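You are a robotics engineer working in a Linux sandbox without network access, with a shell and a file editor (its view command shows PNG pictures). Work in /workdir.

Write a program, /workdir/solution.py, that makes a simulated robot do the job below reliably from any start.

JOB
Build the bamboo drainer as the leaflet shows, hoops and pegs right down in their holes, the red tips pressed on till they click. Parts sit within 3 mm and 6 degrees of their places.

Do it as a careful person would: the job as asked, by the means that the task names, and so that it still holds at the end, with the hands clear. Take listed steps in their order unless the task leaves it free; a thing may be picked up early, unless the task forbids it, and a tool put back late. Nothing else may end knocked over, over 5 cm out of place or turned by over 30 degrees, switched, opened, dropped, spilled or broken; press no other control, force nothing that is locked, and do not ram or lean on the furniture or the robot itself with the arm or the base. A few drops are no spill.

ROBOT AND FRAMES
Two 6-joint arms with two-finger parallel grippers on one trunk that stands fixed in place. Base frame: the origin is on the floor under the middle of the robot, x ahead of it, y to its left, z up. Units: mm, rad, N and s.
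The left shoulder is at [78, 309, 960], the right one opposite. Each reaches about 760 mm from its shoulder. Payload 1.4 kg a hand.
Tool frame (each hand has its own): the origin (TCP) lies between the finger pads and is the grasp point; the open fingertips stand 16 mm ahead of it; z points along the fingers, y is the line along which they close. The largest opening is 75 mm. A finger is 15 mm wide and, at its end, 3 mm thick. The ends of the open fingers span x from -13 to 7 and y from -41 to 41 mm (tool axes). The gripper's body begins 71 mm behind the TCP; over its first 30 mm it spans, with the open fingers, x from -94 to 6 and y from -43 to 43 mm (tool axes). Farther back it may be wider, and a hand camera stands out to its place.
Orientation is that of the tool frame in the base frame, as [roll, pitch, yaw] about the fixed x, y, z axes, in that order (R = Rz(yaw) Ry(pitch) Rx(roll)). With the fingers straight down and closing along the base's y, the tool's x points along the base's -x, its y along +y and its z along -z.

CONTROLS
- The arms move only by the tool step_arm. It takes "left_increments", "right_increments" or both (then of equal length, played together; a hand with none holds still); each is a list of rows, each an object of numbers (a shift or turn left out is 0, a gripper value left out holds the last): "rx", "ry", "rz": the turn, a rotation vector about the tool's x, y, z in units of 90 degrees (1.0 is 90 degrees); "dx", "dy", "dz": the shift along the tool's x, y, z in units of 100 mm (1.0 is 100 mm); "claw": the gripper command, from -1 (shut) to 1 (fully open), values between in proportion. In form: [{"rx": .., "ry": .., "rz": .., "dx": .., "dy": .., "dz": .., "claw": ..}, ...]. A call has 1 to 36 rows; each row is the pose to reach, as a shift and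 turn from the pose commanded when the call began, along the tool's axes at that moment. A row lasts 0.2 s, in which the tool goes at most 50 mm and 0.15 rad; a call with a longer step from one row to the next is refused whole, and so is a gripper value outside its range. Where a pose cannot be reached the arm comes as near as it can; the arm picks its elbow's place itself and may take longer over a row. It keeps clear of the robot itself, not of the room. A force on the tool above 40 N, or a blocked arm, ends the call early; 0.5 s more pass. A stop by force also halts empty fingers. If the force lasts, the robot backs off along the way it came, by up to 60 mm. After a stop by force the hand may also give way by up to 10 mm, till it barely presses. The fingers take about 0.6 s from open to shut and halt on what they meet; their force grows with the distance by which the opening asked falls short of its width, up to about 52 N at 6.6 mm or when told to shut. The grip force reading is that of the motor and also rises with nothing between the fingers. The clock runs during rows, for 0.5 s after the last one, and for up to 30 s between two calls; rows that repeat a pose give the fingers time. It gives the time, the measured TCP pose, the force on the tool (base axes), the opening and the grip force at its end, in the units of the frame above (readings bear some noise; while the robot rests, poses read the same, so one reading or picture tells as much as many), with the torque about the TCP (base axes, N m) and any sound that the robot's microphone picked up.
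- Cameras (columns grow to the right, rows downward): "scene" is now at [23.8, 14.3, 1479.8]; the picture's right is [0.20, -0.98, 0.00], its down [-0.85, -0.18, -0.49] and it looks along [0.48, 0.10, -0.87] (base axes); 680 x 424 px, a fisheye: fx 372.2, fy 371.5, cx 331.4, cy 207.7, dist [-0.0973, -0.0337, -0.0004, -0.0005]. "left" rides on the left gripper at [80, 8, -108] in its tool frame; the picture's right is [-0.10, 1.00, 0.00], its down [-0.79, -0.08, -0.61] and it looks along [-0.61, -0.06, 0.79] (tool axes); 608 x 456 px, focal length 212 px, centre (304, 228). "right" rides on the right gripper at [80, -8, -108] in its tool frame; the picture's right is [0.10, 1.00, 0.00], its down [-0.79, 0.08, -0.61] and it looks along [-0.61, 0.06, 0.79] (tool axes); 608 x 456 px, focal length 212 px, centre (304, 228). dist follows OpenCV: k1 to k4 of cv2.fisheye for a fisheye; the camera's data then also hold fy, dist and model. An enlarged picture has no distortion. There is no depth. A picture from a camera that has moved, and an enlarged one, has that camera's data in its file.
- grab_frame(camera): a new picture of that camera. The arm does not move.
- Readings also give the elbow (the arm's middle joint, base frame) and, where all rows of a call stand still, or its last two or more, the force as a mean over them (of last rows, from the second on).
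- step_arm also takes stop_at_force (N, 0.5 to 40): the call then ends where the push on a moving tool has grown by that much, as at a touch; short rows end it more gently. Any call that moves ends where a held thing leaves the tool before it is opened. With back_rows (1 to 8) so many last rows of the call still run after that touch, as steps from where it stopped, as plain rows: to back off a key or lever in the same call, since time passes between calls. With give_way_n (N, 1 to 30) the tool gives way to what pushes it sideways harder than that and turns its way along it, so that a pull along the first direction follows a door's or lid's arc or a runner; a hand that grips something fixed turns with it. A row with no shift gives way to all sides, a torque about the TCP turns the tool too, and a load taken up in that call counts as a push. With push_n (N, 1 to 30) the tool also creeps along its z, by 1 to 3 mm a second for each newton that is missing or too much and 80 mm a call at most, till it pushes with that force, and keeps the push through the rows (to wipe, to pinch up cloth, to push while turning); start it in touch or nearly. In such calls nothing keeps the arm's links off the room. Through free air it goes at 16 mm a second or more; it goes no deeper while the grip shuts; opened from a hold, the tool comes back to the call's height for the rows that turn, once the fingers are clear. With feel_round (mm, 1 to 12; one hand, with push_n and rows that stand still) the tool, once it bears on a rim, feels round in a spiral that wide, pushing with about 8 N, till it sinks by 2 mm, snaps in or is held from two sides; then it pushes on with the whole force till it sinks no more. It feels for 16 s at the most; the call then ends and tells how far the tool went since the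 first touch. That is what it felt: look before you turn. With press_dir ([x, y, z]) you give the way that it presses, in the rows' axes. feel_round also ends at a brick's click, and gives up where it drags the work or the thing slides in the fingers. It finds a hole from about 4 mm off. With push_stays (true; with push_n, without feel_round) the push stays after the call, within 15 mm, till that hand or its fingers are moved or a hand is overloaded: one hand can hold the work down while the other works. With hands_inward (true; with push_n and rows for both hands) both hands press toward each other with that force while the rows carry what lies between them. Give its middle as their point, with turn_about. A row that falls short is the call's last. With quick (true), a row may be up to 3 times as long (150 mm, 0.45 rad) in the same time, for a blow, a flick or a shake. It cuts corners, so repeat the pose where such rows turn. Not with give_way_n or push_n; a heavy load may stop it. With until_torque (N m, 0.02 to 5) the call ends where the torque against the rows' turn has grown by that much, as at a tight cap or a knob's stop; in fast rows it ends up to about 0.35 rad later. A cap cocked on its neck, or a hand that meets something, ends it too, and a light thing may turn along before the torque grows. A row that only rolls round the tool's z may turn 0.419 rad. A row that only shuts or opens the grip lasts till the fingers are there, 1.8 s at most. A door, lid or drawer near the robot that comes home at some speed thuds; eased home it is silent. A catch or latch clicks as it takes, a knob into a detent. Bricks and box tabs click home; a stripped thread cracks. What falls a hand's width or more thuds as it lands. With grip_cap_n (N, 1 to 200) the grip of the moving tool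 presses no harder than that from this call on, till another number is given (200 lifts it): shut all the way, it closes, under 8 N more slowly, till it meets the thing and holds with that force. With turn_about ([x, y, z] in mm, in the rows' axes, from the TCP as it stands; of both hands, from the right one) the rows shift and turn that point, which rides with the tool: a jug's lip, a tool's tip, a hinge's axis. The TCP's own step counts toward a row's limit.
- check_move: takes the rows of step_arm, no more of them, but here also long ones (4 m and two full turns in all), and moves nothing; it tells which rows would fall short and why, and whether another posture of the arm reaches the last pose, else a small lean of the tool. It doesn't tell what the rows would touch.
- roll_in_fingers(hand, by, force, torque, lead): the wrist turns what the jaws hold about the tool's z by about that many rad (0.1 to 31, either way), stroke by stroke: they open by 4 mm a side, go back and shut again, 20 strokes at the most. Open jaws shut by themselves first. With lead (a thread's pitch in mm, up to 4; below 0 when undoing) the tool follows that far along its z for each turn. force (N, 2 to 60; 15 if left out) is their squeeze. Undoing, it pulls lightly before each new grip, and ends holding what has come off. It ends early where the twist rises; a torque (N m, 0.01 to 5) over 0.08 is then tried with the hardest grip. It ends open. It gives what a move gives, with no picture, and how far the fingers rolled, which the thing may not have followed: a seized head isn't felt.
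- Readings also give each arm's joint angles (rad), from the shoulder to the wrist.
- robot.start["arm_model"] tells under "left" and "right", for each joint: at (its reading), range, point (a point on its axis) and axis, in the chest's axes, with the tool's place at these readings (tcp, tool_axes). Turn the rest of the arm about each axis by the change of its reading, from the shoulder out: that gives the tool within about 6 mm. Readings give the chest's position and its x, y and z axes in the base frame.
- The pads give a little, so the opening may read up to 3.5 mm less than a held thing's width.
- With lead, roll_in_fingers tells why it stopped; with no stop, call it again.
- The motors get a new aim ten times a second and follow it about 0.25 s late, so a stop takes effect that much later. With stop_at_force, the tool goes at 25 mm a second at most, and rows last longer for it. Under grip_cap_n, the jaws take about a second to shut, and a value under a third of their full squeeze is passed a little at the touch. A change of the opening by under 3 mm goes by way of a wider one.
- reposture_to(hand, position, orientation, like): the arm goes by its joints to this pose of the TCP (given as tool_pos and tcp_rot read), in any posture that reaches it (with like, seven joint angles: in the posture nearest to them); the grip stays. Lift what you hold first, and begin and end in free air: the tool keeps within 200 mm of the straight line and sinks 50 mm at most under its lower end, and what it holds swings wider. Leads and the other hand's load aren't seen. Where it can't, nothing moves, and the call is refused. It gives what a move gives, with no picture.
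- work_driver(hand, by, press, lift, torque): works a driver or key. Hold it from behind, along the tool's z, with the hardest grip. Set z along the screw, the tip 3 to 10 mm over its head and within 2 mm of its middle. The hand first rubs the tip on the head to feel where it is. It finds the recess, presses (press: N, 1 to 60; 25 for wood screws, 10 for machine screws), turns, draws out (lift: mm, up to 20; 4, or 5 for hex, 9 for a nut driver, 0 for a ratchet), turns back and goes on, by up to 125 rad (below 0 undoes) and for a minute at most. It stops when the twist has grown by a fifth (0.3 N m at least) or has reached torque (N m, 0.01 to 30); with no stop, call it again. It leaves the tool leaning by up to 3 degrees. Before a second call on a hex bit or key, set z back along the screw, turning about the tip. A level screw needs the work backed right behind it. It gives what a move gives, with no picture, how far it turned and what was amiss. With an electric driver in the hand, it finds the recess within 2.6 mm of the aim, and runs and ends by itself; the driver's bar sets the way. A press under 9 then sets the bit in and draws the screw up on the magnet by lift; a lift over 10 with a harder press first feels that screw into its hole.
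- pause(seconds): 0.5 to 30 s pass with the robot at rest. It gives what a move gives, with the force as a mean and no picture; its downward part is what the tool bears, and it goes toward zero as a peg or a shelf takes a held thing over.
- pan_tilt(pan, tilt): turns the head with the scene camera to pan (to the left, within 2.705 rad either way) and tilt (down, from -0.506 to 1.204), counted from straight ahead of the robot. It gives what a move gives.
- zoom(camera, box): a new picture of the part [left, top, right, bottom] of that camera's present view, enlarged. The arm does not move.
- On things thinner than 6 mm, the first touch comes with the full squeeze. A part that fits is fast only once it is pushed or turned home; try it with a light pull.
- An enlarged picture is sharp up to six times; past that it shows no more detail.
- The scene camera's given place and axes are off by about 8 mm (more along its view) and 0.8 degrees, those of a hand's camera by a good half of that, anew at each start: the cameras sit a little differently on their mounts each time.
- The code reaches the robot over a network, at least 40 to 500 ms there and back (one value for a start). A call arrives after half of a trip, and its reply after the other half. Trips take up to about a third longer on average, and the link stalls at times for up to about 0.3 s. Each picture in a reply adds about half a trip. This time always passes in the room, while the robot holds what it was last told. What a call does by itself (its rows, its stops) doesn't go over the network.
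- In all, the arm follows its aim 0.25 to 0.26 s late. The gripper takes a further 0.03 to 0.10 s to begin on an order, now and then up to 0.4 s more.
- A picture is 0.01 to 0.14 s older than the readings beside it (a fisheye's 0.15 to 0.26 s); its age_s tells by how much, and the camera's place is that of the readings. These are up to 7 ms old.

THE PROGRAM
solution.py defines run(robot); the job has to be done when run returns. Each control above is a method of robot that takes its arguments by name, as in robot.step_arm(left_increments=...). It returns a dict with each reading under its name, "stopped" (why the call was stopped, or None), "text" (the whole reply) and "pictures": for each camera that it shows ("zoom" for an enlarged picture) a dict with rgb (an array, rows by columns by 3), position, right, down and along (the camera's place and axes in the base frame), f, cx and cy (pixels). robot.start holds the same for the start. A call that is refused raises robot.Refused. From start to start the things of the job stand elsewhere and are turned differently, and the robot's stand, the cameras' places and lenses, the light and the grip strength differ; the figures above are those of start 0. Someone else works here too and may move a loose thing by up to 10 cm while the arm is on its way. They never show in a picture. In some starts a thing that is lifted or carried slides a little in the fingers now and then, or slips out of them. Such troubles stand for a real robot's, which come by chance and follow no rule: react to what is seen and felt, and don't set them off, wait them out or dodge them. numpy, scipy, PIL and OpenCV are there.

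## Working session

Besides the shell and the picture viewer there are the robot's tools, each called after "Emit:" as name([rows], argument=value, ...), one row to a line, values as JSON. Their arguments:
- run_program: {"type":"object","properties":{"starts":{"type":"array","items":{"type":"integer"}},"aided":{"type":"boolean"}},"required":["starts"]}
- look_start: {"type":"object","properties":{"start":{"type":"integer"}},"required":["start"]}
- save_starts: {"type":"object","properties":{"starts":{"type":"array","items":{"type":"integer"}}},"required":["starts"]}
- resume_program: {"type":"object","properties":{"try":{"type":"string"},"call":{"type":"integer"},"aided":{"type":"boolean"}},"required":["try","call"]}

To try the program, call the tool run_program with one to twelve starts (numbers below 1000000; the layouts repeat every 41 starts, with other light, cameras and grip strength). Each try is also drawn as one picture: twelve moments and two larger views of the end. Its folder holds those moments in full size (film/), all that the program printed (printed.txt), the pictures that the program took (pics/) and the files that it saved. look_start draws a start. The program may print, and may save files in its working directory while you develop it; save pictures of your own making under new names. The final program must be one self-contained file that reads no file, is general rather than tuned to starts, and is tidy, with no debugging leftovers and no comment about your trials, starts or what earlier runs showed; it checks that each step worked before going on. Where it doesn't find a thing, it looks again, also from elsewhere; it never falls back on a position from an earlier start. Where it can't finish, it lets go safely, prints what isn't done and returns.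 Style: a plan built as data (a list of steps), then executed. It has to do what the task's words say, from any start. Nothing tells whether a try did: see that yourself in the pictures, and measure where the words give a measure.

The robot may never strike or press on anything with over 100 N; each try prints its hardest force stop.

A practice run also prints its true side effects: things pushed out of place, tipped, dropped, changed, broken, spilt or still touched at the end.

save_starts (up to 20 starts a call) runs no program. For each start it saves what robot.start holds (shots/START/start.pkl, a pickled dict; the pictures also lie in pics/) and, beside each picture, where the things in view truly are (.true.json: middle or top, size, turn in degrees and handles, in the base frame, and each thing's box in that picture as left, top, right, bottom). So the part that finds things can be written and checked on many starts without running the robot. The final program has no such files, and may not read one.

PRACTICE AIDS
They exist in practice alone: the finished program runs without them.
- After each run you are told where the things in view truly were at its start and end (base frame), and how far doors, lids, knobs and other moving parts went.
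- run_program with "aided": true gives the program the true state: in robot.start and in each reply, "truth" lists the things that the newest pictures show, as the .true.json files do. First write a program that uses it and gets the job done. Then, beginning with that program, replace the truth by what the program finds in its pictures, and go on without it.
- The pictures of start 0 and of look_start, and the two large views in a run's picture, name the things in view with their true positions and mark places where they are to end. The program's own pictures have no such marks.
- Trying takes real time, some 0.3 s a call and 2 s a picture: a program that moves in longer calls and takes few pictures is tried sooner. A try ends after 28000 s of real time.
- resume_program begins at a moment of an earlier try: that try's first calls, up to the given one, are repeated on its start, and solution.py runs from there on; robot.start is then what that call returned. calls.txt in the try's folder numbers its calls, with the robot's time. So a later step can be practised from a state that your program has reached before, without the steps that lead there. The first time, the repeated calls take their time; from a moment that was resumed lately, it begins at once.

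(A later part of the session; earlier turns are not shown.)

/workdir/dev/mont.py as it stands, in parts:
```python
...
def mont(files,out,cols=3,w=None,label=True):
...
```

View /workdir/pics/m.png

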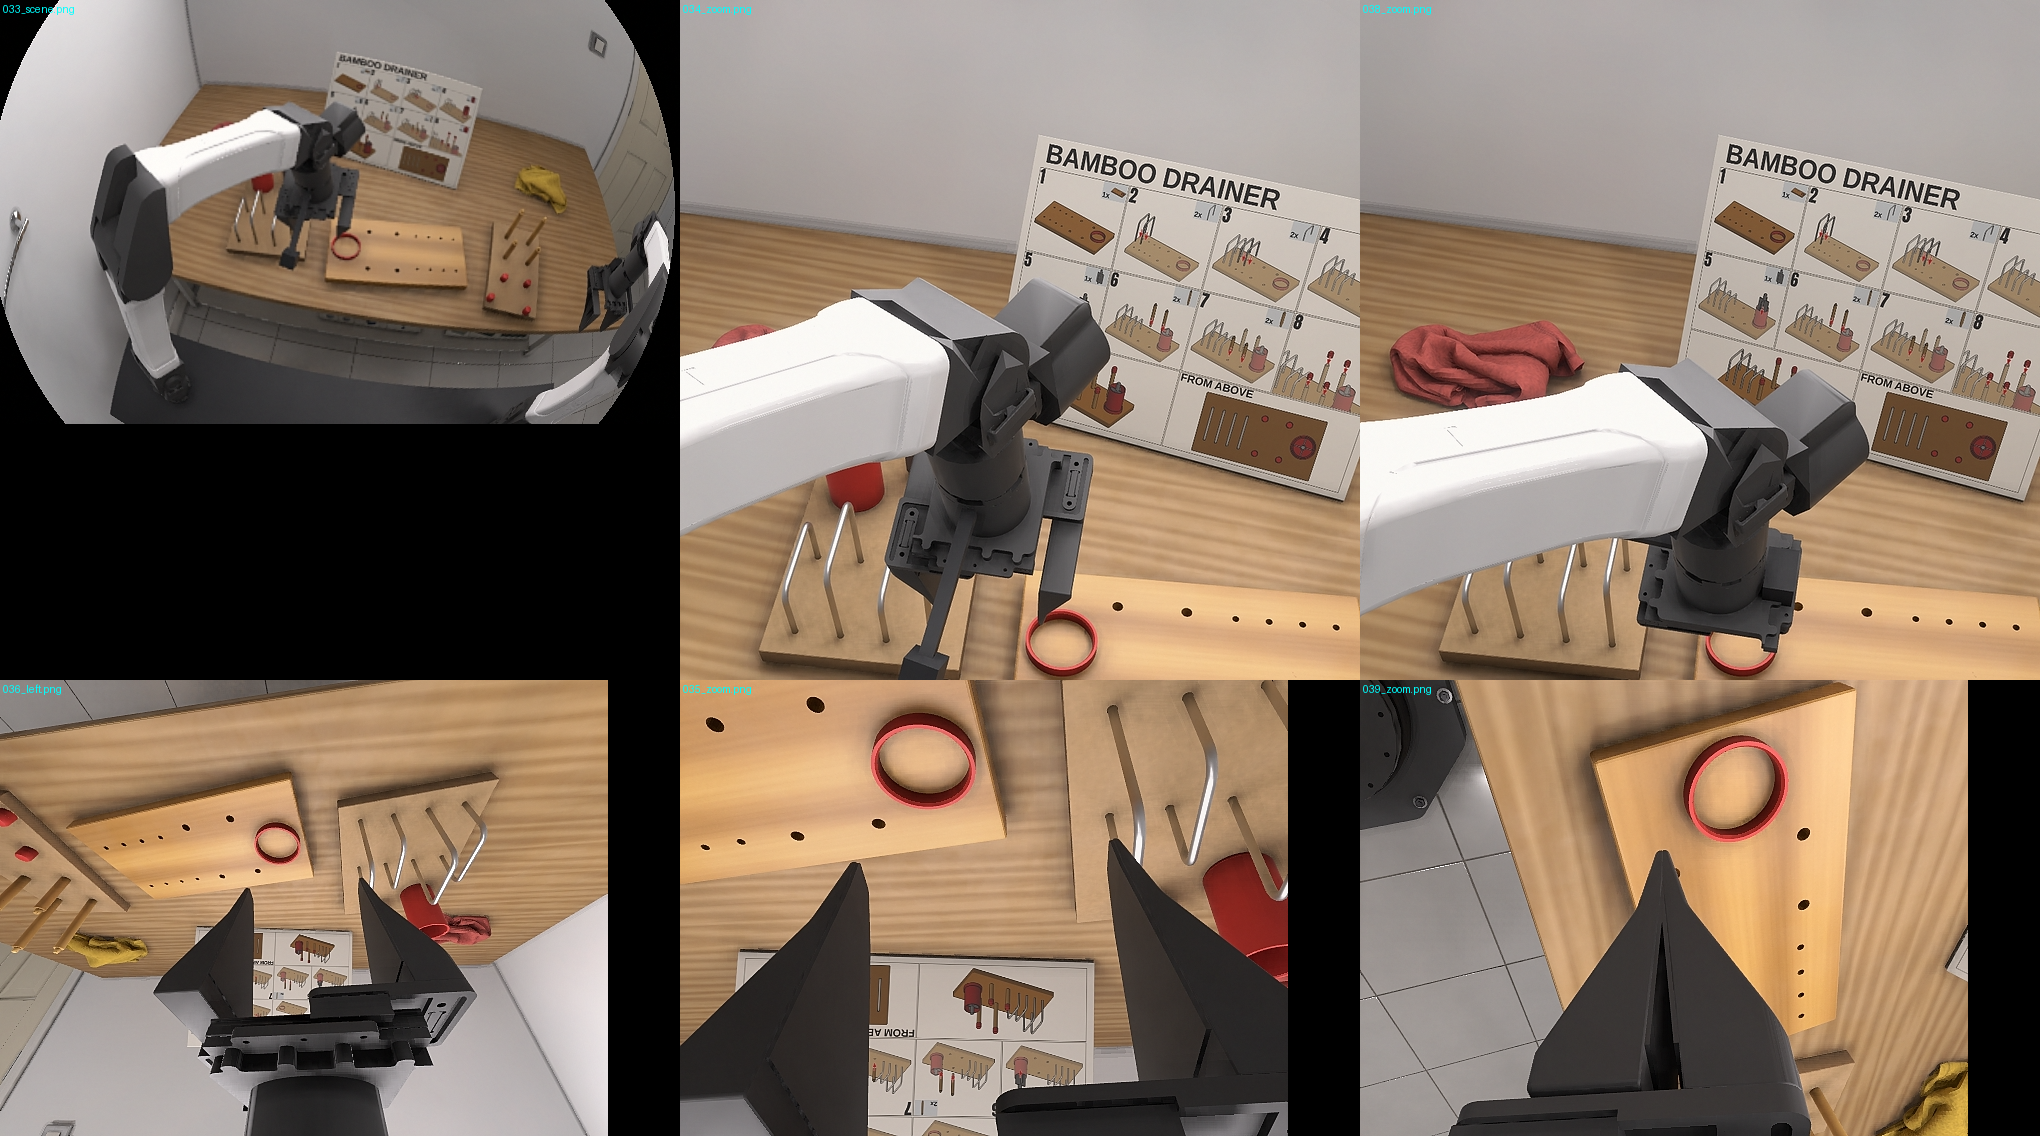

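```bash
cd /workdir && cat > dev/geo1.py <<'EOF'
import numpy as np, cv2, json
from scipy.optimize import least_squares
from scipy.spatial.transform import Rotation as Rot
im=cv2.imread('runs/004_start0/pics/008_zoom.png')[:,:,::-1].astype(np.float32); c=json.load(open('runs/004_start0/pics/008_zoom.json'))
print(c)
R=np.array([c['right'],c['down'],c['along']]).T; P=np.array(c['position'])
def onplane(uv,z):
    d=R@np.array([(uv[0]-c['cx'])/c['f'],(uv[1]-c['cy'])/c['f'],1]); return P+d*(z-P[2])/d[2]
g=im[:,:,0]
m=(g<125).astype(np.uint8)
n,l,st,ce=cv2.connectedComponentsWithStats(m)
H=[]
for i in range(1,n):
    if 30<st[i,4]<400 and 270<ce[i,1]<480 and 150<ce[i,0]<600:
        p=onplane(ce[i]+.5,762); 
        ys,xs=np.nonzero(l==i); Q=np.array([onplane((x+.5,y+.5),762) for x,y in zip(xs,ys)])
        print(ce[i].round(1),p.round(1),'diam',4*np.sqrt(np.linalg.eigvalsh(np.cov(Q[:,:2].T))).round(2)); H.append(p)
C=np.array([onplane(u,762) for u in [(37,275),(561,231.5),(645.5,479),(41,538)]])
print(C.round(1), np.linalg.norm(C-np.roll(C,1,0),axis=1))
o=C.mean(0); ex=(C[0]+C[3]-C[1]-C[2]); ex/=np.linalg.norm(ex); ey=np.cross([0,0,1],ex)
print(o,np.degrees(np.arctan2(ex[1],ex[0])))
for p in H: print(round((p-o)@ex,1),round((p-o)@ey,1))
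EOF
python3 dev/geo1.py
```

```text
{'position': [44.6, -0.1, 1504.9], 'right': [-0.0007, -1.0, 0.0], 'down': [-0.681, 0.0005, -0.7323], 'along': [0.7323, -0.0005, -0.681], 'f': 1456.5, 'cx': 235.4, 'cy': -27.1, 'age_s': 0.179}
[537.2 284.4] [ 564.4 -184.5  762. ] diam [6.12 6.6 ]
[485.7 288.9] [ 561.2 -152.7  762. ] diam [6.32 6.64]
[433.9 293.5] [ 557.9 -120.9  762. ] diam [6.16 6.48]
[303.4 300.6] [552.9 -41.7 762. ] diam [10.08 10.36]
[381.5 298. ] [554.7 -89.  762. ] diam [6.32 6.68]
[192.  310.4] [546.   25.3 762. ] diam [10.16 10.36]
[579.6 417.8] [ 474.7 -194.7  762. ] diam [6.64 6.92]
[524.  423.1] [ 471.4 -162.9  762. ] diam [6.48 6.84]
[468.2 428.5] [ 468.1 -131.1  762. ] diam [6.44 6.52]
[411.7 433.9] [464.8 -99.2 762. ] diam [6.52 6.8 ]
[330.1 453.7] [452.9 -53.  762. ] diam [10.28 10.48]
[208.8 465.6] [445.8  13.9 762. ] diam [10.36 10.56]
[[ 571.9  121.   762. ]
 [ 604.5 -205.2  762. ]
 [ 438.1 -224.   762. ]
 [ 405.   102.4  762. ]] [167.93583149 327.92214496 167.46134085 328.04409889]
[504.85707417 -51.44178371 762.        ] 95.750329969018
-138.3 -45.9
-106.4 -45.9
-74.4 -45.8
4.9 -48.8
-42.3 -45.8
72.2 -48.6
-139.5 44.4
-107.5 44.4
-75.6 44.6
-43.5 44.6
3.7 51.9
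71.0 52.2
```

```bash
cd /workdir && cat > dev/kin0.py <<'EOF'
import numpy as np, pickle
from scipy.spatial.transform import Rotation as Rot
np.set_printoptions(suppress=True,precision=3,linewidth=150)
def fk(m,q):
    T=np.eye(4); pts=[];axs=[]
    for i in range(7):
        a=np.array(m['axis'][i]);p=np.array(m['point'][i])
        pts.append(T[:3,:3]@p+T[:3,3]);axs.append(T[:3,:3]@a)
        if i==2: continue
        R=Rot.from_rotvec(a/np.linalg.norm(a)*(q[i]-m['at'][i])).as_matrix()
        E=np.eye(4);E[:3,:3]=R;E[:3,3]=p-R@p;T=T@E
    E=np.eye(4);E[:3,:3]=np.array(m['tool_axes']).T;E[:3,3]=m['tcp']
    return T@E,np.array(pts),np.array(axs)
for h in ('left','right'):
  A=[]
  for s in range(20):
    d=pickle.load(open(f'shots/{s}/start.pkl','rb')); m=d['arm_model'][h]
    T,p,a=fk(m,[0,0,0,np.pi/2,np.pi/2,np.pi/2,0])
    A.append(np.vstack([T[:3,:].T,p,a]))
  A=np.array(A); print(h); print(np.hstack([A.mean(0),A.std(0)]))
d=pickle.load(open(f'shots/0/start.pkl','rb')); m=d['arm_model']['left']
print(fk(m,[0.553, 0.323, 0.0, 1.552, 0.953, 1.742, 0.52])[0],[398.4, 99.3, 952.4])
EOF
python3 dev/kin0.py
```

```text
left
[[ -1.     -0.     -0.      0.      0.      0.   ]
 [ -0.      1.     -0.      0.      0.      0.   ]
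 [  0.     -0.     -1.      0.      0.      0.   ]
 [281.005 299.998  83.71    0.031   0.046   0.037]
 [ 60.    300.    -40.9     0.      0.      0.   ]
 [ 80.003 299.974  -0.      0.031   0.025   0.   ]
 [ 80.003 299.974  -0.      0.031   0.025   0.   ]
 [ 79.995 299.981 264.003   0.032   0.022   0.026]
 [325.    299.977 324.      0.033   0.035   0.03 ]
 [364.516 300.007 250.006   0.027   0.027   0.03 ]
 [325.008 300.    214.702   0.029   0.034   0.034]
 [  0.      0.     -1.      0.      0.      0.   ]
 [ -0.      1.      0.      0.      0.      0.   ]
 [  0.      0.      0.      0.      0.      0.   ]
 [ -0.      1.      0.      0.      0.      0.   ]
 [ -0.      1.      0.      0.      0.      0.   ]
 [  1.      0.      0.      0.      0.      0.   ]
 [ -0.      0.      1.      0.      0.      0.   ]]
right
[[  -1.       0.       0.       0.       0.       0.   ]
 [   0.       1.       0.       0.       0.       0.   ]
 [  -0.       0.      -1.       0.       0.       0.   ]
 [ 280.995 -299.992   83.694    0.039    0.033    0.031]
 [  60.    -300.     -40.9      0.       0.       0.   ]
 [  79.998 -299.978    0.       0.032    0.033    0.   ]
 [  79.998 -299.978    0.       0.032    0.033    0.   ]
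 [  80.    -299.958  264.004    0.027    0.027    0.021]
 [ 324.994 -299.979  323.994    0.034    0.032    0.043]
 [ 364.483 -299.987  250.003    0.032    0.023    0.048]
 [ 325.005 -300.004  214.698    0.023    0.036    0.043]
 [   0.       0.       1.       0.       0.       0.   ]
 [   0.       1.       0.       0.       0.       0.   ]
 [   0.       0.       0.       0.       0.       0.   ]
 [   0.       1.       0.       0.       0.       0.   ]
 [   0.       1.      -0.       0.       0.       0.   ]
 [  -1.       0.       0.       0.       0.       0.   ]
 [  -0.       0.      -1.       0.       0.       0.   ]]
[[ -0.937   0.008   0.348 398.59 ]
 [  0.003   1.     -0.015  99.059]
 [ -0.348  -0.013  -0.937  -7.401]
 [  0.      0.      0.      1.   ]] [398.4, 99.3, 952.4]
```

```bash
cd /workdir && df -h /workdir | tail -1 && cat > dev/core.py <<'EOF'
import numpy as np
import cv2
from scipy.spatial.transform import Rotation

UP = np.array([0.0, 0.0, 1.0])


# ---------------------------------------------------------------- geometry

def unit(v):
    v = np.asarray(v, float)
    return v / np.maximum(np.linalg.norm(v, axis=-1, keepdims=True), 1e-12)


def rot(vector):
    return Rotation.from_rotvec(vector).as_matrix()


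def rotvec(R):
    return Rotation.from_matrix(R).as_rotvec()


def rot_about(axis, angle):
    return rot(np.multiply.outer(angle, np.eye(3)['xyz'.index(axis)]))


def frame(R=None, p=(0.0, 0.0, 0.0)):
    R = np.eye(3) if R is None else np.asarray(R)
    p = np.asarray(p, float)
    T = np.zeros(np.broadcast_shapes(R.shape[:-2], p.shape[:-1]) + (4, 4))
    T[..., :3, :3], T[..., :3, 3], T[..., 3, 3] = R, p, 1.0
    return T


def upright(p, yaw=0.0):
    return frame(rot_about('z', yaw), p)


def inv(T):
    Rt = np.swapaxes(T[..., :3, :3], -1, -2)
    return frame(Rt, -(Rt @ T[..., :3, 3:])[..., 0])


def carry(T, points):
    """Points given in the frame T, in the frame that T is given in."""
    points = np.asarray(points, float)
    shift = T[..., None, :3, 3] if points.ndim > 1 else T[..., :3, 3]
    return points @ np.swapaxes(T[..., :3, :3], -1, -2) + shift


def shifted(T, d):
    return frame(T[..., :3, :3], T[..., :3, 3] + d)


def nudged(T, x):
    """T shifted by x[:3] and turned about its origin by x[3:], in the outer axes."""
    x = np.asarray(x, float)
    return frame(rot(x[..., 3:]) @ T[..., :3, :3], T[..., :3, 3] + x[..., :3])


def gap(A, B):
    """The nudge that takes A to B."""
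    return np.r_[B[:3, 3] - A[:3, 3], rotvec(B[:3, :3] @ A[:3, :3].T)]


def yaw_of(T):
    return np.arctan2(T[1, 0], T[0, 0])


def wrap(angle, period=2 * np.pi):
    return (angle + period / 2) % period - period / 2


# ---------------------------------------------------------------- kinematics

SHOULDER_OUT, UPPER_ARM, FOREARM, WRIST_LINK = 20.0, 264.0, (245.0, 60.0), 74.0
WRIST_TO_TCP = np.array([44.0, 0.0, 166.3])
FINGERS_DOWN = np.diag([-1.0, 1.0, -1.0])


class Chain:
    """One arm's kinematics.  Angles: swing, shoulder, elbow, wrist pitch, wrist yaw, roll,
    all zero with the upper arm upright and the fingers straight down."""

    def __init__(self, model, chest):
        keep = [0, 1, 3, 4, 5, 6]
        side = np.sign(model['axis'][0][2])
        self.root = np.array([*model['point'][0][:2], 0.0]) + chest
        sign = np.array([side, 1, 1, 1, -side, side])
        zero = np.array([0, 0, 1, 1, 1, 0]) * np.pi / 2
        ends = (np.array(model['range'])[keep] - zero[:, None]) * sign[:, None]
        self.low, self.high = ends.min(1), ends.max(1)

    def links(self, q):
        """The frames after each joint, and the tool's."""
        q = np.asarray(q, float)
        offsets = (self.root, (SHOULDER_OUT, 0, 0), (0, 0, UPPER_ARM), (FOREARM[0], 0, FOREARM[1]),
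                   (0, 0, -WRIST_LINK), (0, 0, 0))
        signs = (1, 1, 1, 1, 1, -1)
        frames, T = [], np.eye(4)
        for i, axis in enumerate('zyyyxz'):
            T = T @ frame(rot_about(axis, signs[i] * q[..., i]), offsets[i])
            frames.append(T)
        return frames + [T @ frame(FINGERS_DOWN, FINGERS_DOWN @ WRIST_TO_TCP)]

    def forward(self, q):
        return self.links(q)[-1]

    def inverse(self, T):
        """Joint angles for tool poses; the elbow is NaN where the arm is too short."""
        R = T[..., :3, :3]
        wrist = T[..., :3, 3] - R @ WRIST_TO_TCP - self.root
        swing = np.arctan2(wrist[..., 1], wrist[..., 0])
        M = rot_about('z', -swing) @ R @ FINGERS_DOWN
        pitch = np.arctan2(M[..., 0, 2], M[..., 2, 2])
        yaw = -np.arcsin(np.clip(M[..., 1, 2], -1, 1))
        roll = -np.arctan2(M[..., 1, 0], M[..., 1, 1])
        out = np.hypot(wrist[..., 0], wrist[..., 1]) + WRIST_LINK * np.sin(pitch) - SHOULDER_OUT
        rise = wrist[..., 2] + WRIST_LINK * np.cos(pitch)
        fore = np.hypot(*FOREARM)
        cosine = (out ** 2 + rise ** 2 - UPPER_ARM ** 2 - fore ** 2) / (2 * UPPER_ARM * fore)
        bend = np.where(np.abs(cosine) < 1, np.arccos(np.clip(cosine, -1, 1)), np.nan)
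        shoulder = np.arctan2(out, rise) - np.arctan2(fore * np.sin(bend), UPPER_ARM + fore * np.cos(bend))
        elbow = bend - np.arctan2(*FOREARM)
        return np.stack([swing, shoulder, elbow, pitch - shoulder - elbow, yaw, roll], -1)

    def margin(self, q):
        """How far the angles are from the joints' ends (rad); negative when out of reach."""
        return np.nan_to_num(np.minimum(q - self.low, self.high - q).min(-1), nan=-1.0)


def aimed(p, heading, lean, spin=0.0):
    """A tool pose whose fingers lean from straight down toward heading."""
    return frame(rot_about('z', heading) @ rot_about('y', np.pi - lean) @ rot_about('z', spin), p)
EOF
cat > dev/rec.py <<'EOF'


# ---------------------------------------------------------------- dev recorder
import pickle as _pk, time as _tm
class Rec:
    def __init__(self, robot):
        self._r = robot; self.start = robot.start; self.Refused = robot.Refused; self.log = []; self.npic = 0; self.notes = []
        self.log.append(('start', {}, self._strip(robot.start, False)))
    def _strip(self, r, count=True):
        o = {k: v for k, v in r.items() if k != 'pictures'}
        o['pictures'] = {}
        for c, p in r.get('pictures', {}).items():
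            o['pictures'][c] = {k: v for k, v in p.items() if k != 'rgb'}
            if count:
                o['pictures'][c]['n'] = p['n'] = self.npic; self.npic += 1
        return o
    def __getattr__(self, name):
        f = getattr(self._r, name)
        def call(**kw):
            try:
                r = f(**kw)
            except self.Refused as e:
                self.log.append((name, kw, {'refused': str(e)})); raise
            self.log.append((name, kw, self._strip(r)))
            return r
        return call
    def note(self, *a):
        self.notes.append((len(self.log) - 1,) + a)
    def save(self):
        _pk.dump({'log': self.log, 'notes': self.notes}, open('log.pkl', 'wb'))
EOF
cat > dev/mini.py <<'EOF'

def read_pose(r, h):
    return frame(Rotation.from_euler('xyz', r[h + '_tcp_rot']).as_matrix(), r[h + '_tool_pos'])
class MArm:
    def __init__(s, robot, h):
        s.robot, s.h = robot, h; s.chain = Chain(robot.start['arm_model'][h], np.array([0,0,960.]))
        s.r = robot.start; s.cmd = read_pose(s.r, h)
    def play(s, poses, claw=None, **kw):
        for k in range(0, len(poses), 36):
            rows = []
            for T in poses[k:k+36]:
                D = inv(s.cmd) @ T
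                row = dict(zip(('dx','dy','dz','rx','ry','rz'), map(float, np.r_[D[:3,3]/100, rotvec(D[:3,:3])/(np.pi/2)])))
                if claw is not None: row['claw'] = claw
                rows.append(row)
            s.r = s.robot.step_arm(**{s.h + '_increments': rows}, **kw); s.cmd = T
            if s.r['stopped']:
                print('STOP', s.r['stopped']); s.cmd = read_pose(s.r, s.h); break
        return s.r
    def line(s, B, step=35., hold=0, **kw):
        x = gap(s.cmd, B); n = int(max(1, np.ceil(np.linalg.norm(x[:3])/step), np.ceil(np.linalg.norm(x[3:])/0.12)))
        return s.play([nudged(s.cmd, x*t) for t in list(np.arange(1,n+1)/n)+[1]*hold], **kw)
    def joint(s, q, **kw):
        q0 = s.chain.inverse(s.cmd)
        for n in range(1, 200):
            P = s.chain.forward(q0 + np.linspace(0,1,n+1)[:,None]*(q-q0))
            G = np.array([gap(a,b) for a,b in zip(P,P[1:])])
            if np.linalg.norm(G[:,:3],axis=1).max()<40 and np.linalg.norm(G[:,3:],axis=1).max()<0.13: break
        return s.play(list(P[1:]), **kw)
    def pose(s): return read_pose(s.r, s.h)
EOF
cat > dev/exp_cal.py <<'EOF'

def run(robot):
    robot = Rec(robot)
    rng = np.random.default_rng(1)
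    arms = {h: MArm(robot, h) for h in ('left', 'right')}
    def park(a):
        sg = 1 if a.h == 'left' else -1
        a.joint(np.array([sg*0.55, -0.1, 0.0, -0.2, 0, 0]))
    for a in arms.values():
        a.line(shifted(a.cmd, [0,0,1010-a.cmd[2,3]])); park(a)
    r = robot.pan_tilt(pan=0.0, tilt=0.8)
    robot.grab_frame(camera='scene')
    r = robot.zoom(camera='scene', box=[230,60,450,230])
    for box in ([250,180,430,360],[140,160,310,330],[380,170,550,340]): r=robot.zoom(camera='scene', box=box)
    b = [t for t in r['truth']['things'] if t['name']=='drainer base'][0] if isinstance(r['truth'],dict) else None
    print(str(r['truth'])[:600])
    for t in (r['truth']['things'] if isinstance(r['truth'],dict) else r['truth']) + (robot.start['truth']['things'] if isinstance(r['truth'],dict) else robot.start['truth']):
        if t['name']=='drainer base': b=t
    c = np.array(b['centre'])
    for h, a in arms.items():
        n = 0
        while n < 22:
            p = c + [rng.uniform(-120,60), rng.uniform(-110,110), 0]; p[2] = rng.uniform(890, 950)
            d = p - a.chain.root
            T = aimed(p, np.arctan2(d[1], d[0]) + rng.uniform(-.7,.7), rng.uniform(0, .9), rng.uniform(-.8,.8))
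            q = a.chain.inverse(T)
            if a.chain.margin(q) < 0.15 or q[2] < -1.0 or carry(T,[80,0,-108])[2]<925: continue
            n += 1
            a.joint(q)
            robot.note('pose', h, a.cmd)
            robot.zoom(camera=h, box=[104,0,504,300])
            if n % 4 == 0:
                for j in range(6):
                    e = np.zeros(6); e[j] = 0.06
                    for sg in (1,-1):
                        a.play([a.chain.forward(q+sg*e/2), a.chain.forward(q+sg*e), a.chain.forward(q+sg*e), a.chain.forward(q+sg*e/2), a.chain.forward(q+sg*e/8), a.chain.forward(q)])
                        robot.note('back', h, a.cmd, j, sg)
                        if n==8: robot.zoom(camera=h, box=[104,0,504,300])
        a.line(shifted(a.cmd, [-30,0,50])); park(a)
    robot.save()
EOF
cat dev/core.py dev/rec.py dev/mini.py dev/exp_cal.py > solution.py
python3 - <<'EOF'
import sys; sys.path.insert(0,'/workdir')
from solution import *
import pickle
for s in (0,5):
  d=pickle.load(open(f'/workdir/shots/{s}/start.pkl','rb'))
  for h in ('left','right'):
    c=Chain(d['arm_model'][h],np.array(d['chest position'])); T=read_pose(d,h); q=c.inverse(T)
    print(q.round(3),d[h+'_joint angles'],gap(c.forward(q),T).round(5),c.low.round(2),c.high.round(2), c.forward([0.55, -0.1, 0.0, -0.2, 0, 0])[:3,3].round())
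EOF
```

```text
/dev/vda        252G  1.5G   80G   2% /
[ 0.484  0.11   0.196 -0.298 -0.001  0.483] [-0.485, 0.11, 0.0, 1.768, 1.272, 1.569, -0.483] [-0. -0.  0. -0.  0.  0.] [-3.02 -1.54 -1.54 -3.11 -1.54 -2.06] [ 2.58  2.06  1.48 -0.03  1.54  2.06] [ 282.  436. 1064.]
[-0.681  0.094  0.217 -0.306  0.003 -0.68 ] [-0.682, 0.093, 0.0, 1.789, 1.264, 1.567, -0.681] [-0.  0.  0.  0.  0.  0.] [-2.58 -1.54 -1.54 -3.11 -1.54 -2.06] [ 3.02  2.06  1.48 -0.03  1.54  2.06] [ 282. -164. 1064.]
[-0.493  0.195 -0.029 -0.174 -0.014 -0.492] [0.494, 0.195, 0.0, 1.543, 1.396, 1.557, 0.492] [-0.  0.  0.  0.  0. -0.] [-3.02 -1.54 -1.54 -3.11 -1.54 -2.06] [ 2.58  2.06  1.48 -0.03  1.54  2.06] [ 282.  436. 1064.]
[ 0.737  0.238 -0.135 -0.13   0.003  0.733] [0.737, 0.237, 0.0, 1.436, 1.442, 1.567, 0.733] [ 0.  0.  0.  0. -0.  0.] [-2.58 -1.54 -1.54 -3.11 -1.54 -2.06] [ 3.02  2.06  1.48 -0.03  1.54  2.06] [ 282. -164. 1064.]
```

Emit:
run_program(starts=[0,2,14], aided=true)

```text
start 0: the program ran to its end; ended at 336 s after 246 calls; force stops 0; side effects: none; picture: runs/006_start0/film.png
truly, at the start (base frame, mm): drainer base middle [499.0, -68.0, 758.0], turned 95.0 degrees; tall plate hoop middle [504.0, 266.0, 801.0], turned -85.0 degrees; tall plate hoop middle [511.0, 178.0, 801.0], turned -85.0 degrees; low plate hoop middle [500.0, 310.0, 783.0], turned -85.0 degrees; low plate hoop middle [507.0, 222.0, 783.0], turned -85.0 degrees; cutlery cup middle [636.0, 300.0, 805.0], turned -85.0 degrees; cup divider middle [674.0, 231.0, 815.0], turned 85.0 degrees; long cup peg middle [591.0, -359.0, 810.0], turned -99.0 degrees; long cup peg middle [581.0, -428.0, 810.0], turned -99.0 degrees; short cup peg middle [527.0, -349.0, 790.0], turned -99.0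 degrees; short cup peg middle [517.0, -418.0, 790.0], turned -99.0 degrees; peg tip middle [463.0, -339.0, 770.0], turned 81.0 degrees; peg tip middle [452.0, -408.0, 770.0], turned 81.0 degrees; peg tip middle [405.0, -299.0, 770.0], turned -86.0 degrees; peg tip middle [377.0, -402.0, 770.0], turned 131.0 degrees; peg packing middle [502.0, -381.0, 750.0], turned -99.0 degrees
truly, at the end (base frame, mm): drainer base middle [499.0, -68.0, 758.0], turned 95.0 degrees; tall plate hoop middle [504.0, 266.0, 801.0], turned -85.0 degrees; tall plate hoop middle [511.0, 178.0, 801.0], turned -85.0 degrees; low plate hoop middle [500.0, 310.0, 783.0], turned -85.0 degrees; low plate hoop middle [507.0, 222.0, 783.0], turned -85.0 degrees; cutlery cup middle [636.0, 300.0, 805.0], turned -85.0 degrees; cup divider middle [674.0, 231.0, 815.0], turned 85.0 degrees; long cup peg middle [591.0, -359.0, 810.0], turned -99.0 degrees; long cup peg middle [581.0, -428.0, 810.0], turned -99.0 degrees; short cup peg middle [527.0, -349.0, 790.0], turned -99.0 degrees; short cup peg middle [517.0, -418.0, 790.0], turned -99.0 degrees; peg tip middle [463.0, -339.0, 770.0], turned 81.0 degrees; peg tip middle [452.0, -408.0, 770.0], turned 81.0 degrees; peg tip middle [405.0, -299.0, 770.0], turned -86.0 degrees; peg tip middle [377.0, -402.0, 770.0], turned 131.0 degrees; peg packing middle [502.0, -381.0, 750.0], turned -99.0 degrees
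[{'name': 'drainer base', 'centre': [499.0, -68.0, 758.0], 'size': [330.0, 170.0, 37.0], 'yaw': 95.0, 'tilt': 0, 'foot_top_z': [740.0, 777.0]}, {'name': 'tall plate hoop', 'centre': [504.0, 266.0, 801.0], 'size': [6.0, 98.0, 116.0], 'yaw': -85.0, 'tilt': 0, 'foot_top_z': [743.0, 859.0]}, {'name': 'tall plate hoop', 'centre': [511.0, 178.0, 801.0], 'size': [6.0, 98.0, 116.0], 'yaw': -85.0, 'tilt': 0, 'foot_top_z': [743.0, 859.0]}, {'name': 'low plate hoop', 'centre': [500.0, 310.0, 783.0], 'size': [6.0, 98.0, 81.0], 'yaw': -85.0, 'tilt': 0, 'foot_top_z': [743.0, 824.0]}, {'name': 'low plate hoo

start 2: the program ran to its end; ended at 417 s after 246 calls; force stops 0; side effects: none; picture: runs/006_start2/film.png
truly, at the start (base frame, mm): drainer base middle [431.0, 0.0, 758.0], turned -174.0 degrees; tall plate hoop middle [338.0, 257.0, 801.0], turned -80.0 degrees; tall plate hoop middle [353.0, 170.0, 801.0], turned -80.0 degrees; low plate hoop middle [331.0, 301.0, 783.0], turned -80.0 degrees; low plate hoop middle [345.0, 214.0, 783.0], turned -80.0 degrees; cutlery cup middle [473.0, 326.0, 805.0], turned -64.0 degrees; cup divider middle [458.0, 218.0, 815.0], turned 3.0 degrees; long cup peg middle [473.0, -320.0, 810.0], turned -83.0 degrees; long cup peg middle [482.0, -390.0, 810.0], turned -83.0 degrees; short cup peg middle [409.0, -329.0, 790.0], turned -83.0 degrees; short cup peg middle [418.0, -398.0, 790.0], turned -83.0 degrees; peg tip middle [347.0, -309.0, 770.0], turned 22.0 degrees; peg tip middle [379.0, -420.0, 770.0], turned 73.0 degrees; peg tip middle [293.0, -343.0, 770.0], turned 97.0 degrees; peg tip middle [302.0, -413.0, 770.0], turned 97.0 degrees; hoop packing middle [401.0, 246.0, 750.0], turned -80.0 degrees
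truly, at the end (base frame, mm): drainer base middle [431.0, 0.0, 758.0], turned -174.0 degrees; tall plate hoop middle [338.0, 257.0, 801.0], turned -80.0 degrees; tall plate hoop middle [353.0, 170.0, 801.0], turned -80.0 degrees; low plate hoop middle [331.0, 301.0, 783.0], turned -80.0 degrees; low plate hoop middle [345.0, 214.0, 783.0], turned -80.0 degrees; cutlery cup middle [473.0, 326.0, 805.0], turned -64.0 degrees; cup divider middle [458.0, 218.0, 815.0], turned 3.0 degrees; long cup peg middle [473.0, -320.0, 810.0], turned -83.0 degrees; long cup peg middle [482.0, -390.0, 810.0], turned -83.0 degrees; short cup peg middle [409.0, -329.0, 790.0], turned -83.0 degrees; short cup peg middle [418.0, -398.0, 790.0], turned -83.0 degrees; peg tip middle [347.0, -309.0, 770.0], turned 22.0 degrees; peg tip middle [379.0, -420.0, 770.0], turned 73.0 degrees; peg tip middle [293.0, -343.0, 770.0], turned 97.0 degrees; peg tip middle [302.0, -413.0, 770.0], turned 97.0 degrees; peg packing middle [393.0, -366.0, 750.0], turned -83.0 degrees
[{'name': 'drainer base', 'centre': [431.0, 0.0, 758.0], 'size': [330.0, 170.0, 37.0], 'yaw': -174.0, 'tilt': 0, 'foot_top_z': [740.0, 777.0]}, {'name': 'tall plate hoop', 'centre': [338.0, 257.0, 801.0], 'size': [6.0, 98.0, 116.0], 'yaw': -80.0, 'tilt': 0, 'foot_top_z': [743.0, 859.0]}, {'name': 'tall plate hoop', 'centre': [353.0, 170.0, 801.0], 'size': [6.0, 98.0, 116.0], 'yaw': -80.0, 'tilt': 0, 'foot_top_z': [743.0, 859.0]}, {'name': 'low plate hoop', 'centre': [331.0, 301.0, 783.0], 'size': [6.0, 98.0, 81.0], 'yaw': -80.0, 'tilt': 0, 'foot_top_z': [743.0, 824.0]}, {'name': 'low plate hoo

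start 14: the program ran to its end; ended at 424 s after 246 calls; force stops 0; side effects: none; picture: runs/006_start14/film.png
truly, at the start (base frame, mm): drainer base middle [561.0, -20.0, 758.0], turned 97.0 degrees; tall plate hoop middle [523.0, 306.0, 801.0], turned -92.0 degrees; tall plate hoop middle [521.0, 218.0, 801.0], turned -92.0 degrees; low plate hoop middle [525.0, 350.0, 783.0], turned -92.0 degrees; low plate hoop middle [522.0, 262.0, 783.0], turned -92.0 degrees; cutlery cup middle [679.0, 343.0, 805.0], turned 91.0 degrees; cup divider middle [640.0, 264.0, 815.0], turned -60.0 degrees; long cup peg middle [601.0, -299.0, 810.0], turned -79.0 degrees; long cup peg middle [615.0, -367.0, 810.0], turned -79.0 degrees; short cup peg middle [537.0, -312.0, 790.0], turned -79.0 degrees; short cup peg middle [551.0, -380.0, 790.0], turned -79.0 degrees; peg tip middle [500.0, -405.0, 770.0], turned -126.0 degrees; peg tip middle [422.0, -335.0, 770.0], turned 101.0 degrees; peg tip middle [436.0, -403.0, 770.0], turned 101.0 degrees; peg packing middle [524.0, -350.0, 750.0], turned -79.0 degrees; hoop packing middle [583.0, 282.0, 750.0], turned -92.0 degrees
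truly, at the end (base frame, mm): drainer base middle [561.0, -20.0, 758.0], turned 97.0 degrees; tall plate hoop middle [523.0, 306.0, 801.0], turned -92.0 degrees; tall plate hoop middle [521.0, 218.0, 801.0], turned -92.0 degrees; low plate hoop middle [525.0, 350.0, 783.0], turned -92.0 degrees; low plate hoop middle [522.0, 262.0, 783.0], turned -92.0 degrees; cutlery cup middle [679.0, 343.0, 805.0], turned 91.0 degrees; cup divider middle [640.0, 264.0, 815.0], turned -60.0 degrees; long cup peg middle [601.0, -299.0, 810.0], turned -79.0 degrees; long cup peg middle [615.0, -367.0, 810.0], turned -79.0 degrees; short cup peg middle [537.0, -312.0, 790.0], turned -79.0 degrees; short cup peg middle [551.0, -380.0, 790.0], turned -79.0 degrees; peg tip middle [464.0, -309.0, 770.0], turned -156.0 degrees; peg tip middle [500.0, -405.0, 770.0], turned -126.0 degrees; peg tip middle [422.0, -335.0, 770.0], turned 101.0 degrees; peg tip middle [436.0, -403.0, 770.0], turned 101.0 degrees; peg packing middle [524.0, -350.0, 750.0], turned -79.0 degrees
[{'name': 'drainer base', 'centre': [561.0, -20.0, 758.0], 'size': [330.0, 170.0, 37.0], 'yaw': 97.0, 'tilt': 0, 'foot_top_z': [740.0, 777.0]}, {'name': 'tall plate hoop', 'centre': [523.0, 306.0, 801.0], 'size': [6.0, 98.0, 116.0], 'yaw': -92.0, 'tilt': 0, 'foot_top_z': [743.0, 859.0]}, {'name': 'tall plate hoop', 'centre': [521.0, 218.0, 801.0], 'size': [6.0, 98.0, 116.0], 'yaw': -92.0, 'tilt': 0, 'foot_top_z': [743.0, 859.0]}, {'name': 'low plate hoop', 'centre': [525.0, 350.0, 783.0], 'size': [6.0, 98.0, 81.0], 'yaw': -92.0, 'tilt': 0, 'foot_top_z': [743.0, 824.0]}, {'name': 'low plate hoo
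```

```bash
cd /workdir && cat > dev/logs.py <<'EOF'
import pickle, glob, json, os, numpy as np, cv2
class Log:
    def __init__(s, d):
        s.d=d; L=pickle.load(open(d+'/log.pkl','rb')); s.log=L['log']; s.notes=L['notes']
        s.files=[f for f in sorted(glob.glob(d+'/pics/*.png'),key=lambda f:int(os.path.basename(f).split('_')[0])) if not os.path.basename(f).startswith('000')]
        s.meta={p['n']:(i,c,p) for i,(n,kw,r) in enumerate(s.log) for c,p in r.get('pictures',{}).items() if 'n' in p}
    def pic(s,n):
        p=dict(s.meta[n][2]); p['rgb']=np.ascontiguousarray(cv2.imread(s.files[n])[:,:,::-1]); return p
EOF
python3 - <<'EOF'
import sys; sys.path.insert(0,'dev')
from logs import *; from mont import mont
F=[]
for s in (0,2,14):
    L=Log(f'runs/006_start{s}'); print(len(L.files),len(L.meta))
    F+= [L.files[1],L.files[2],L.files[6],L.files[40]]
mont(F,'pics/m.png',4,500)
EOF
```

```text
73 73
73 73
73 73
```

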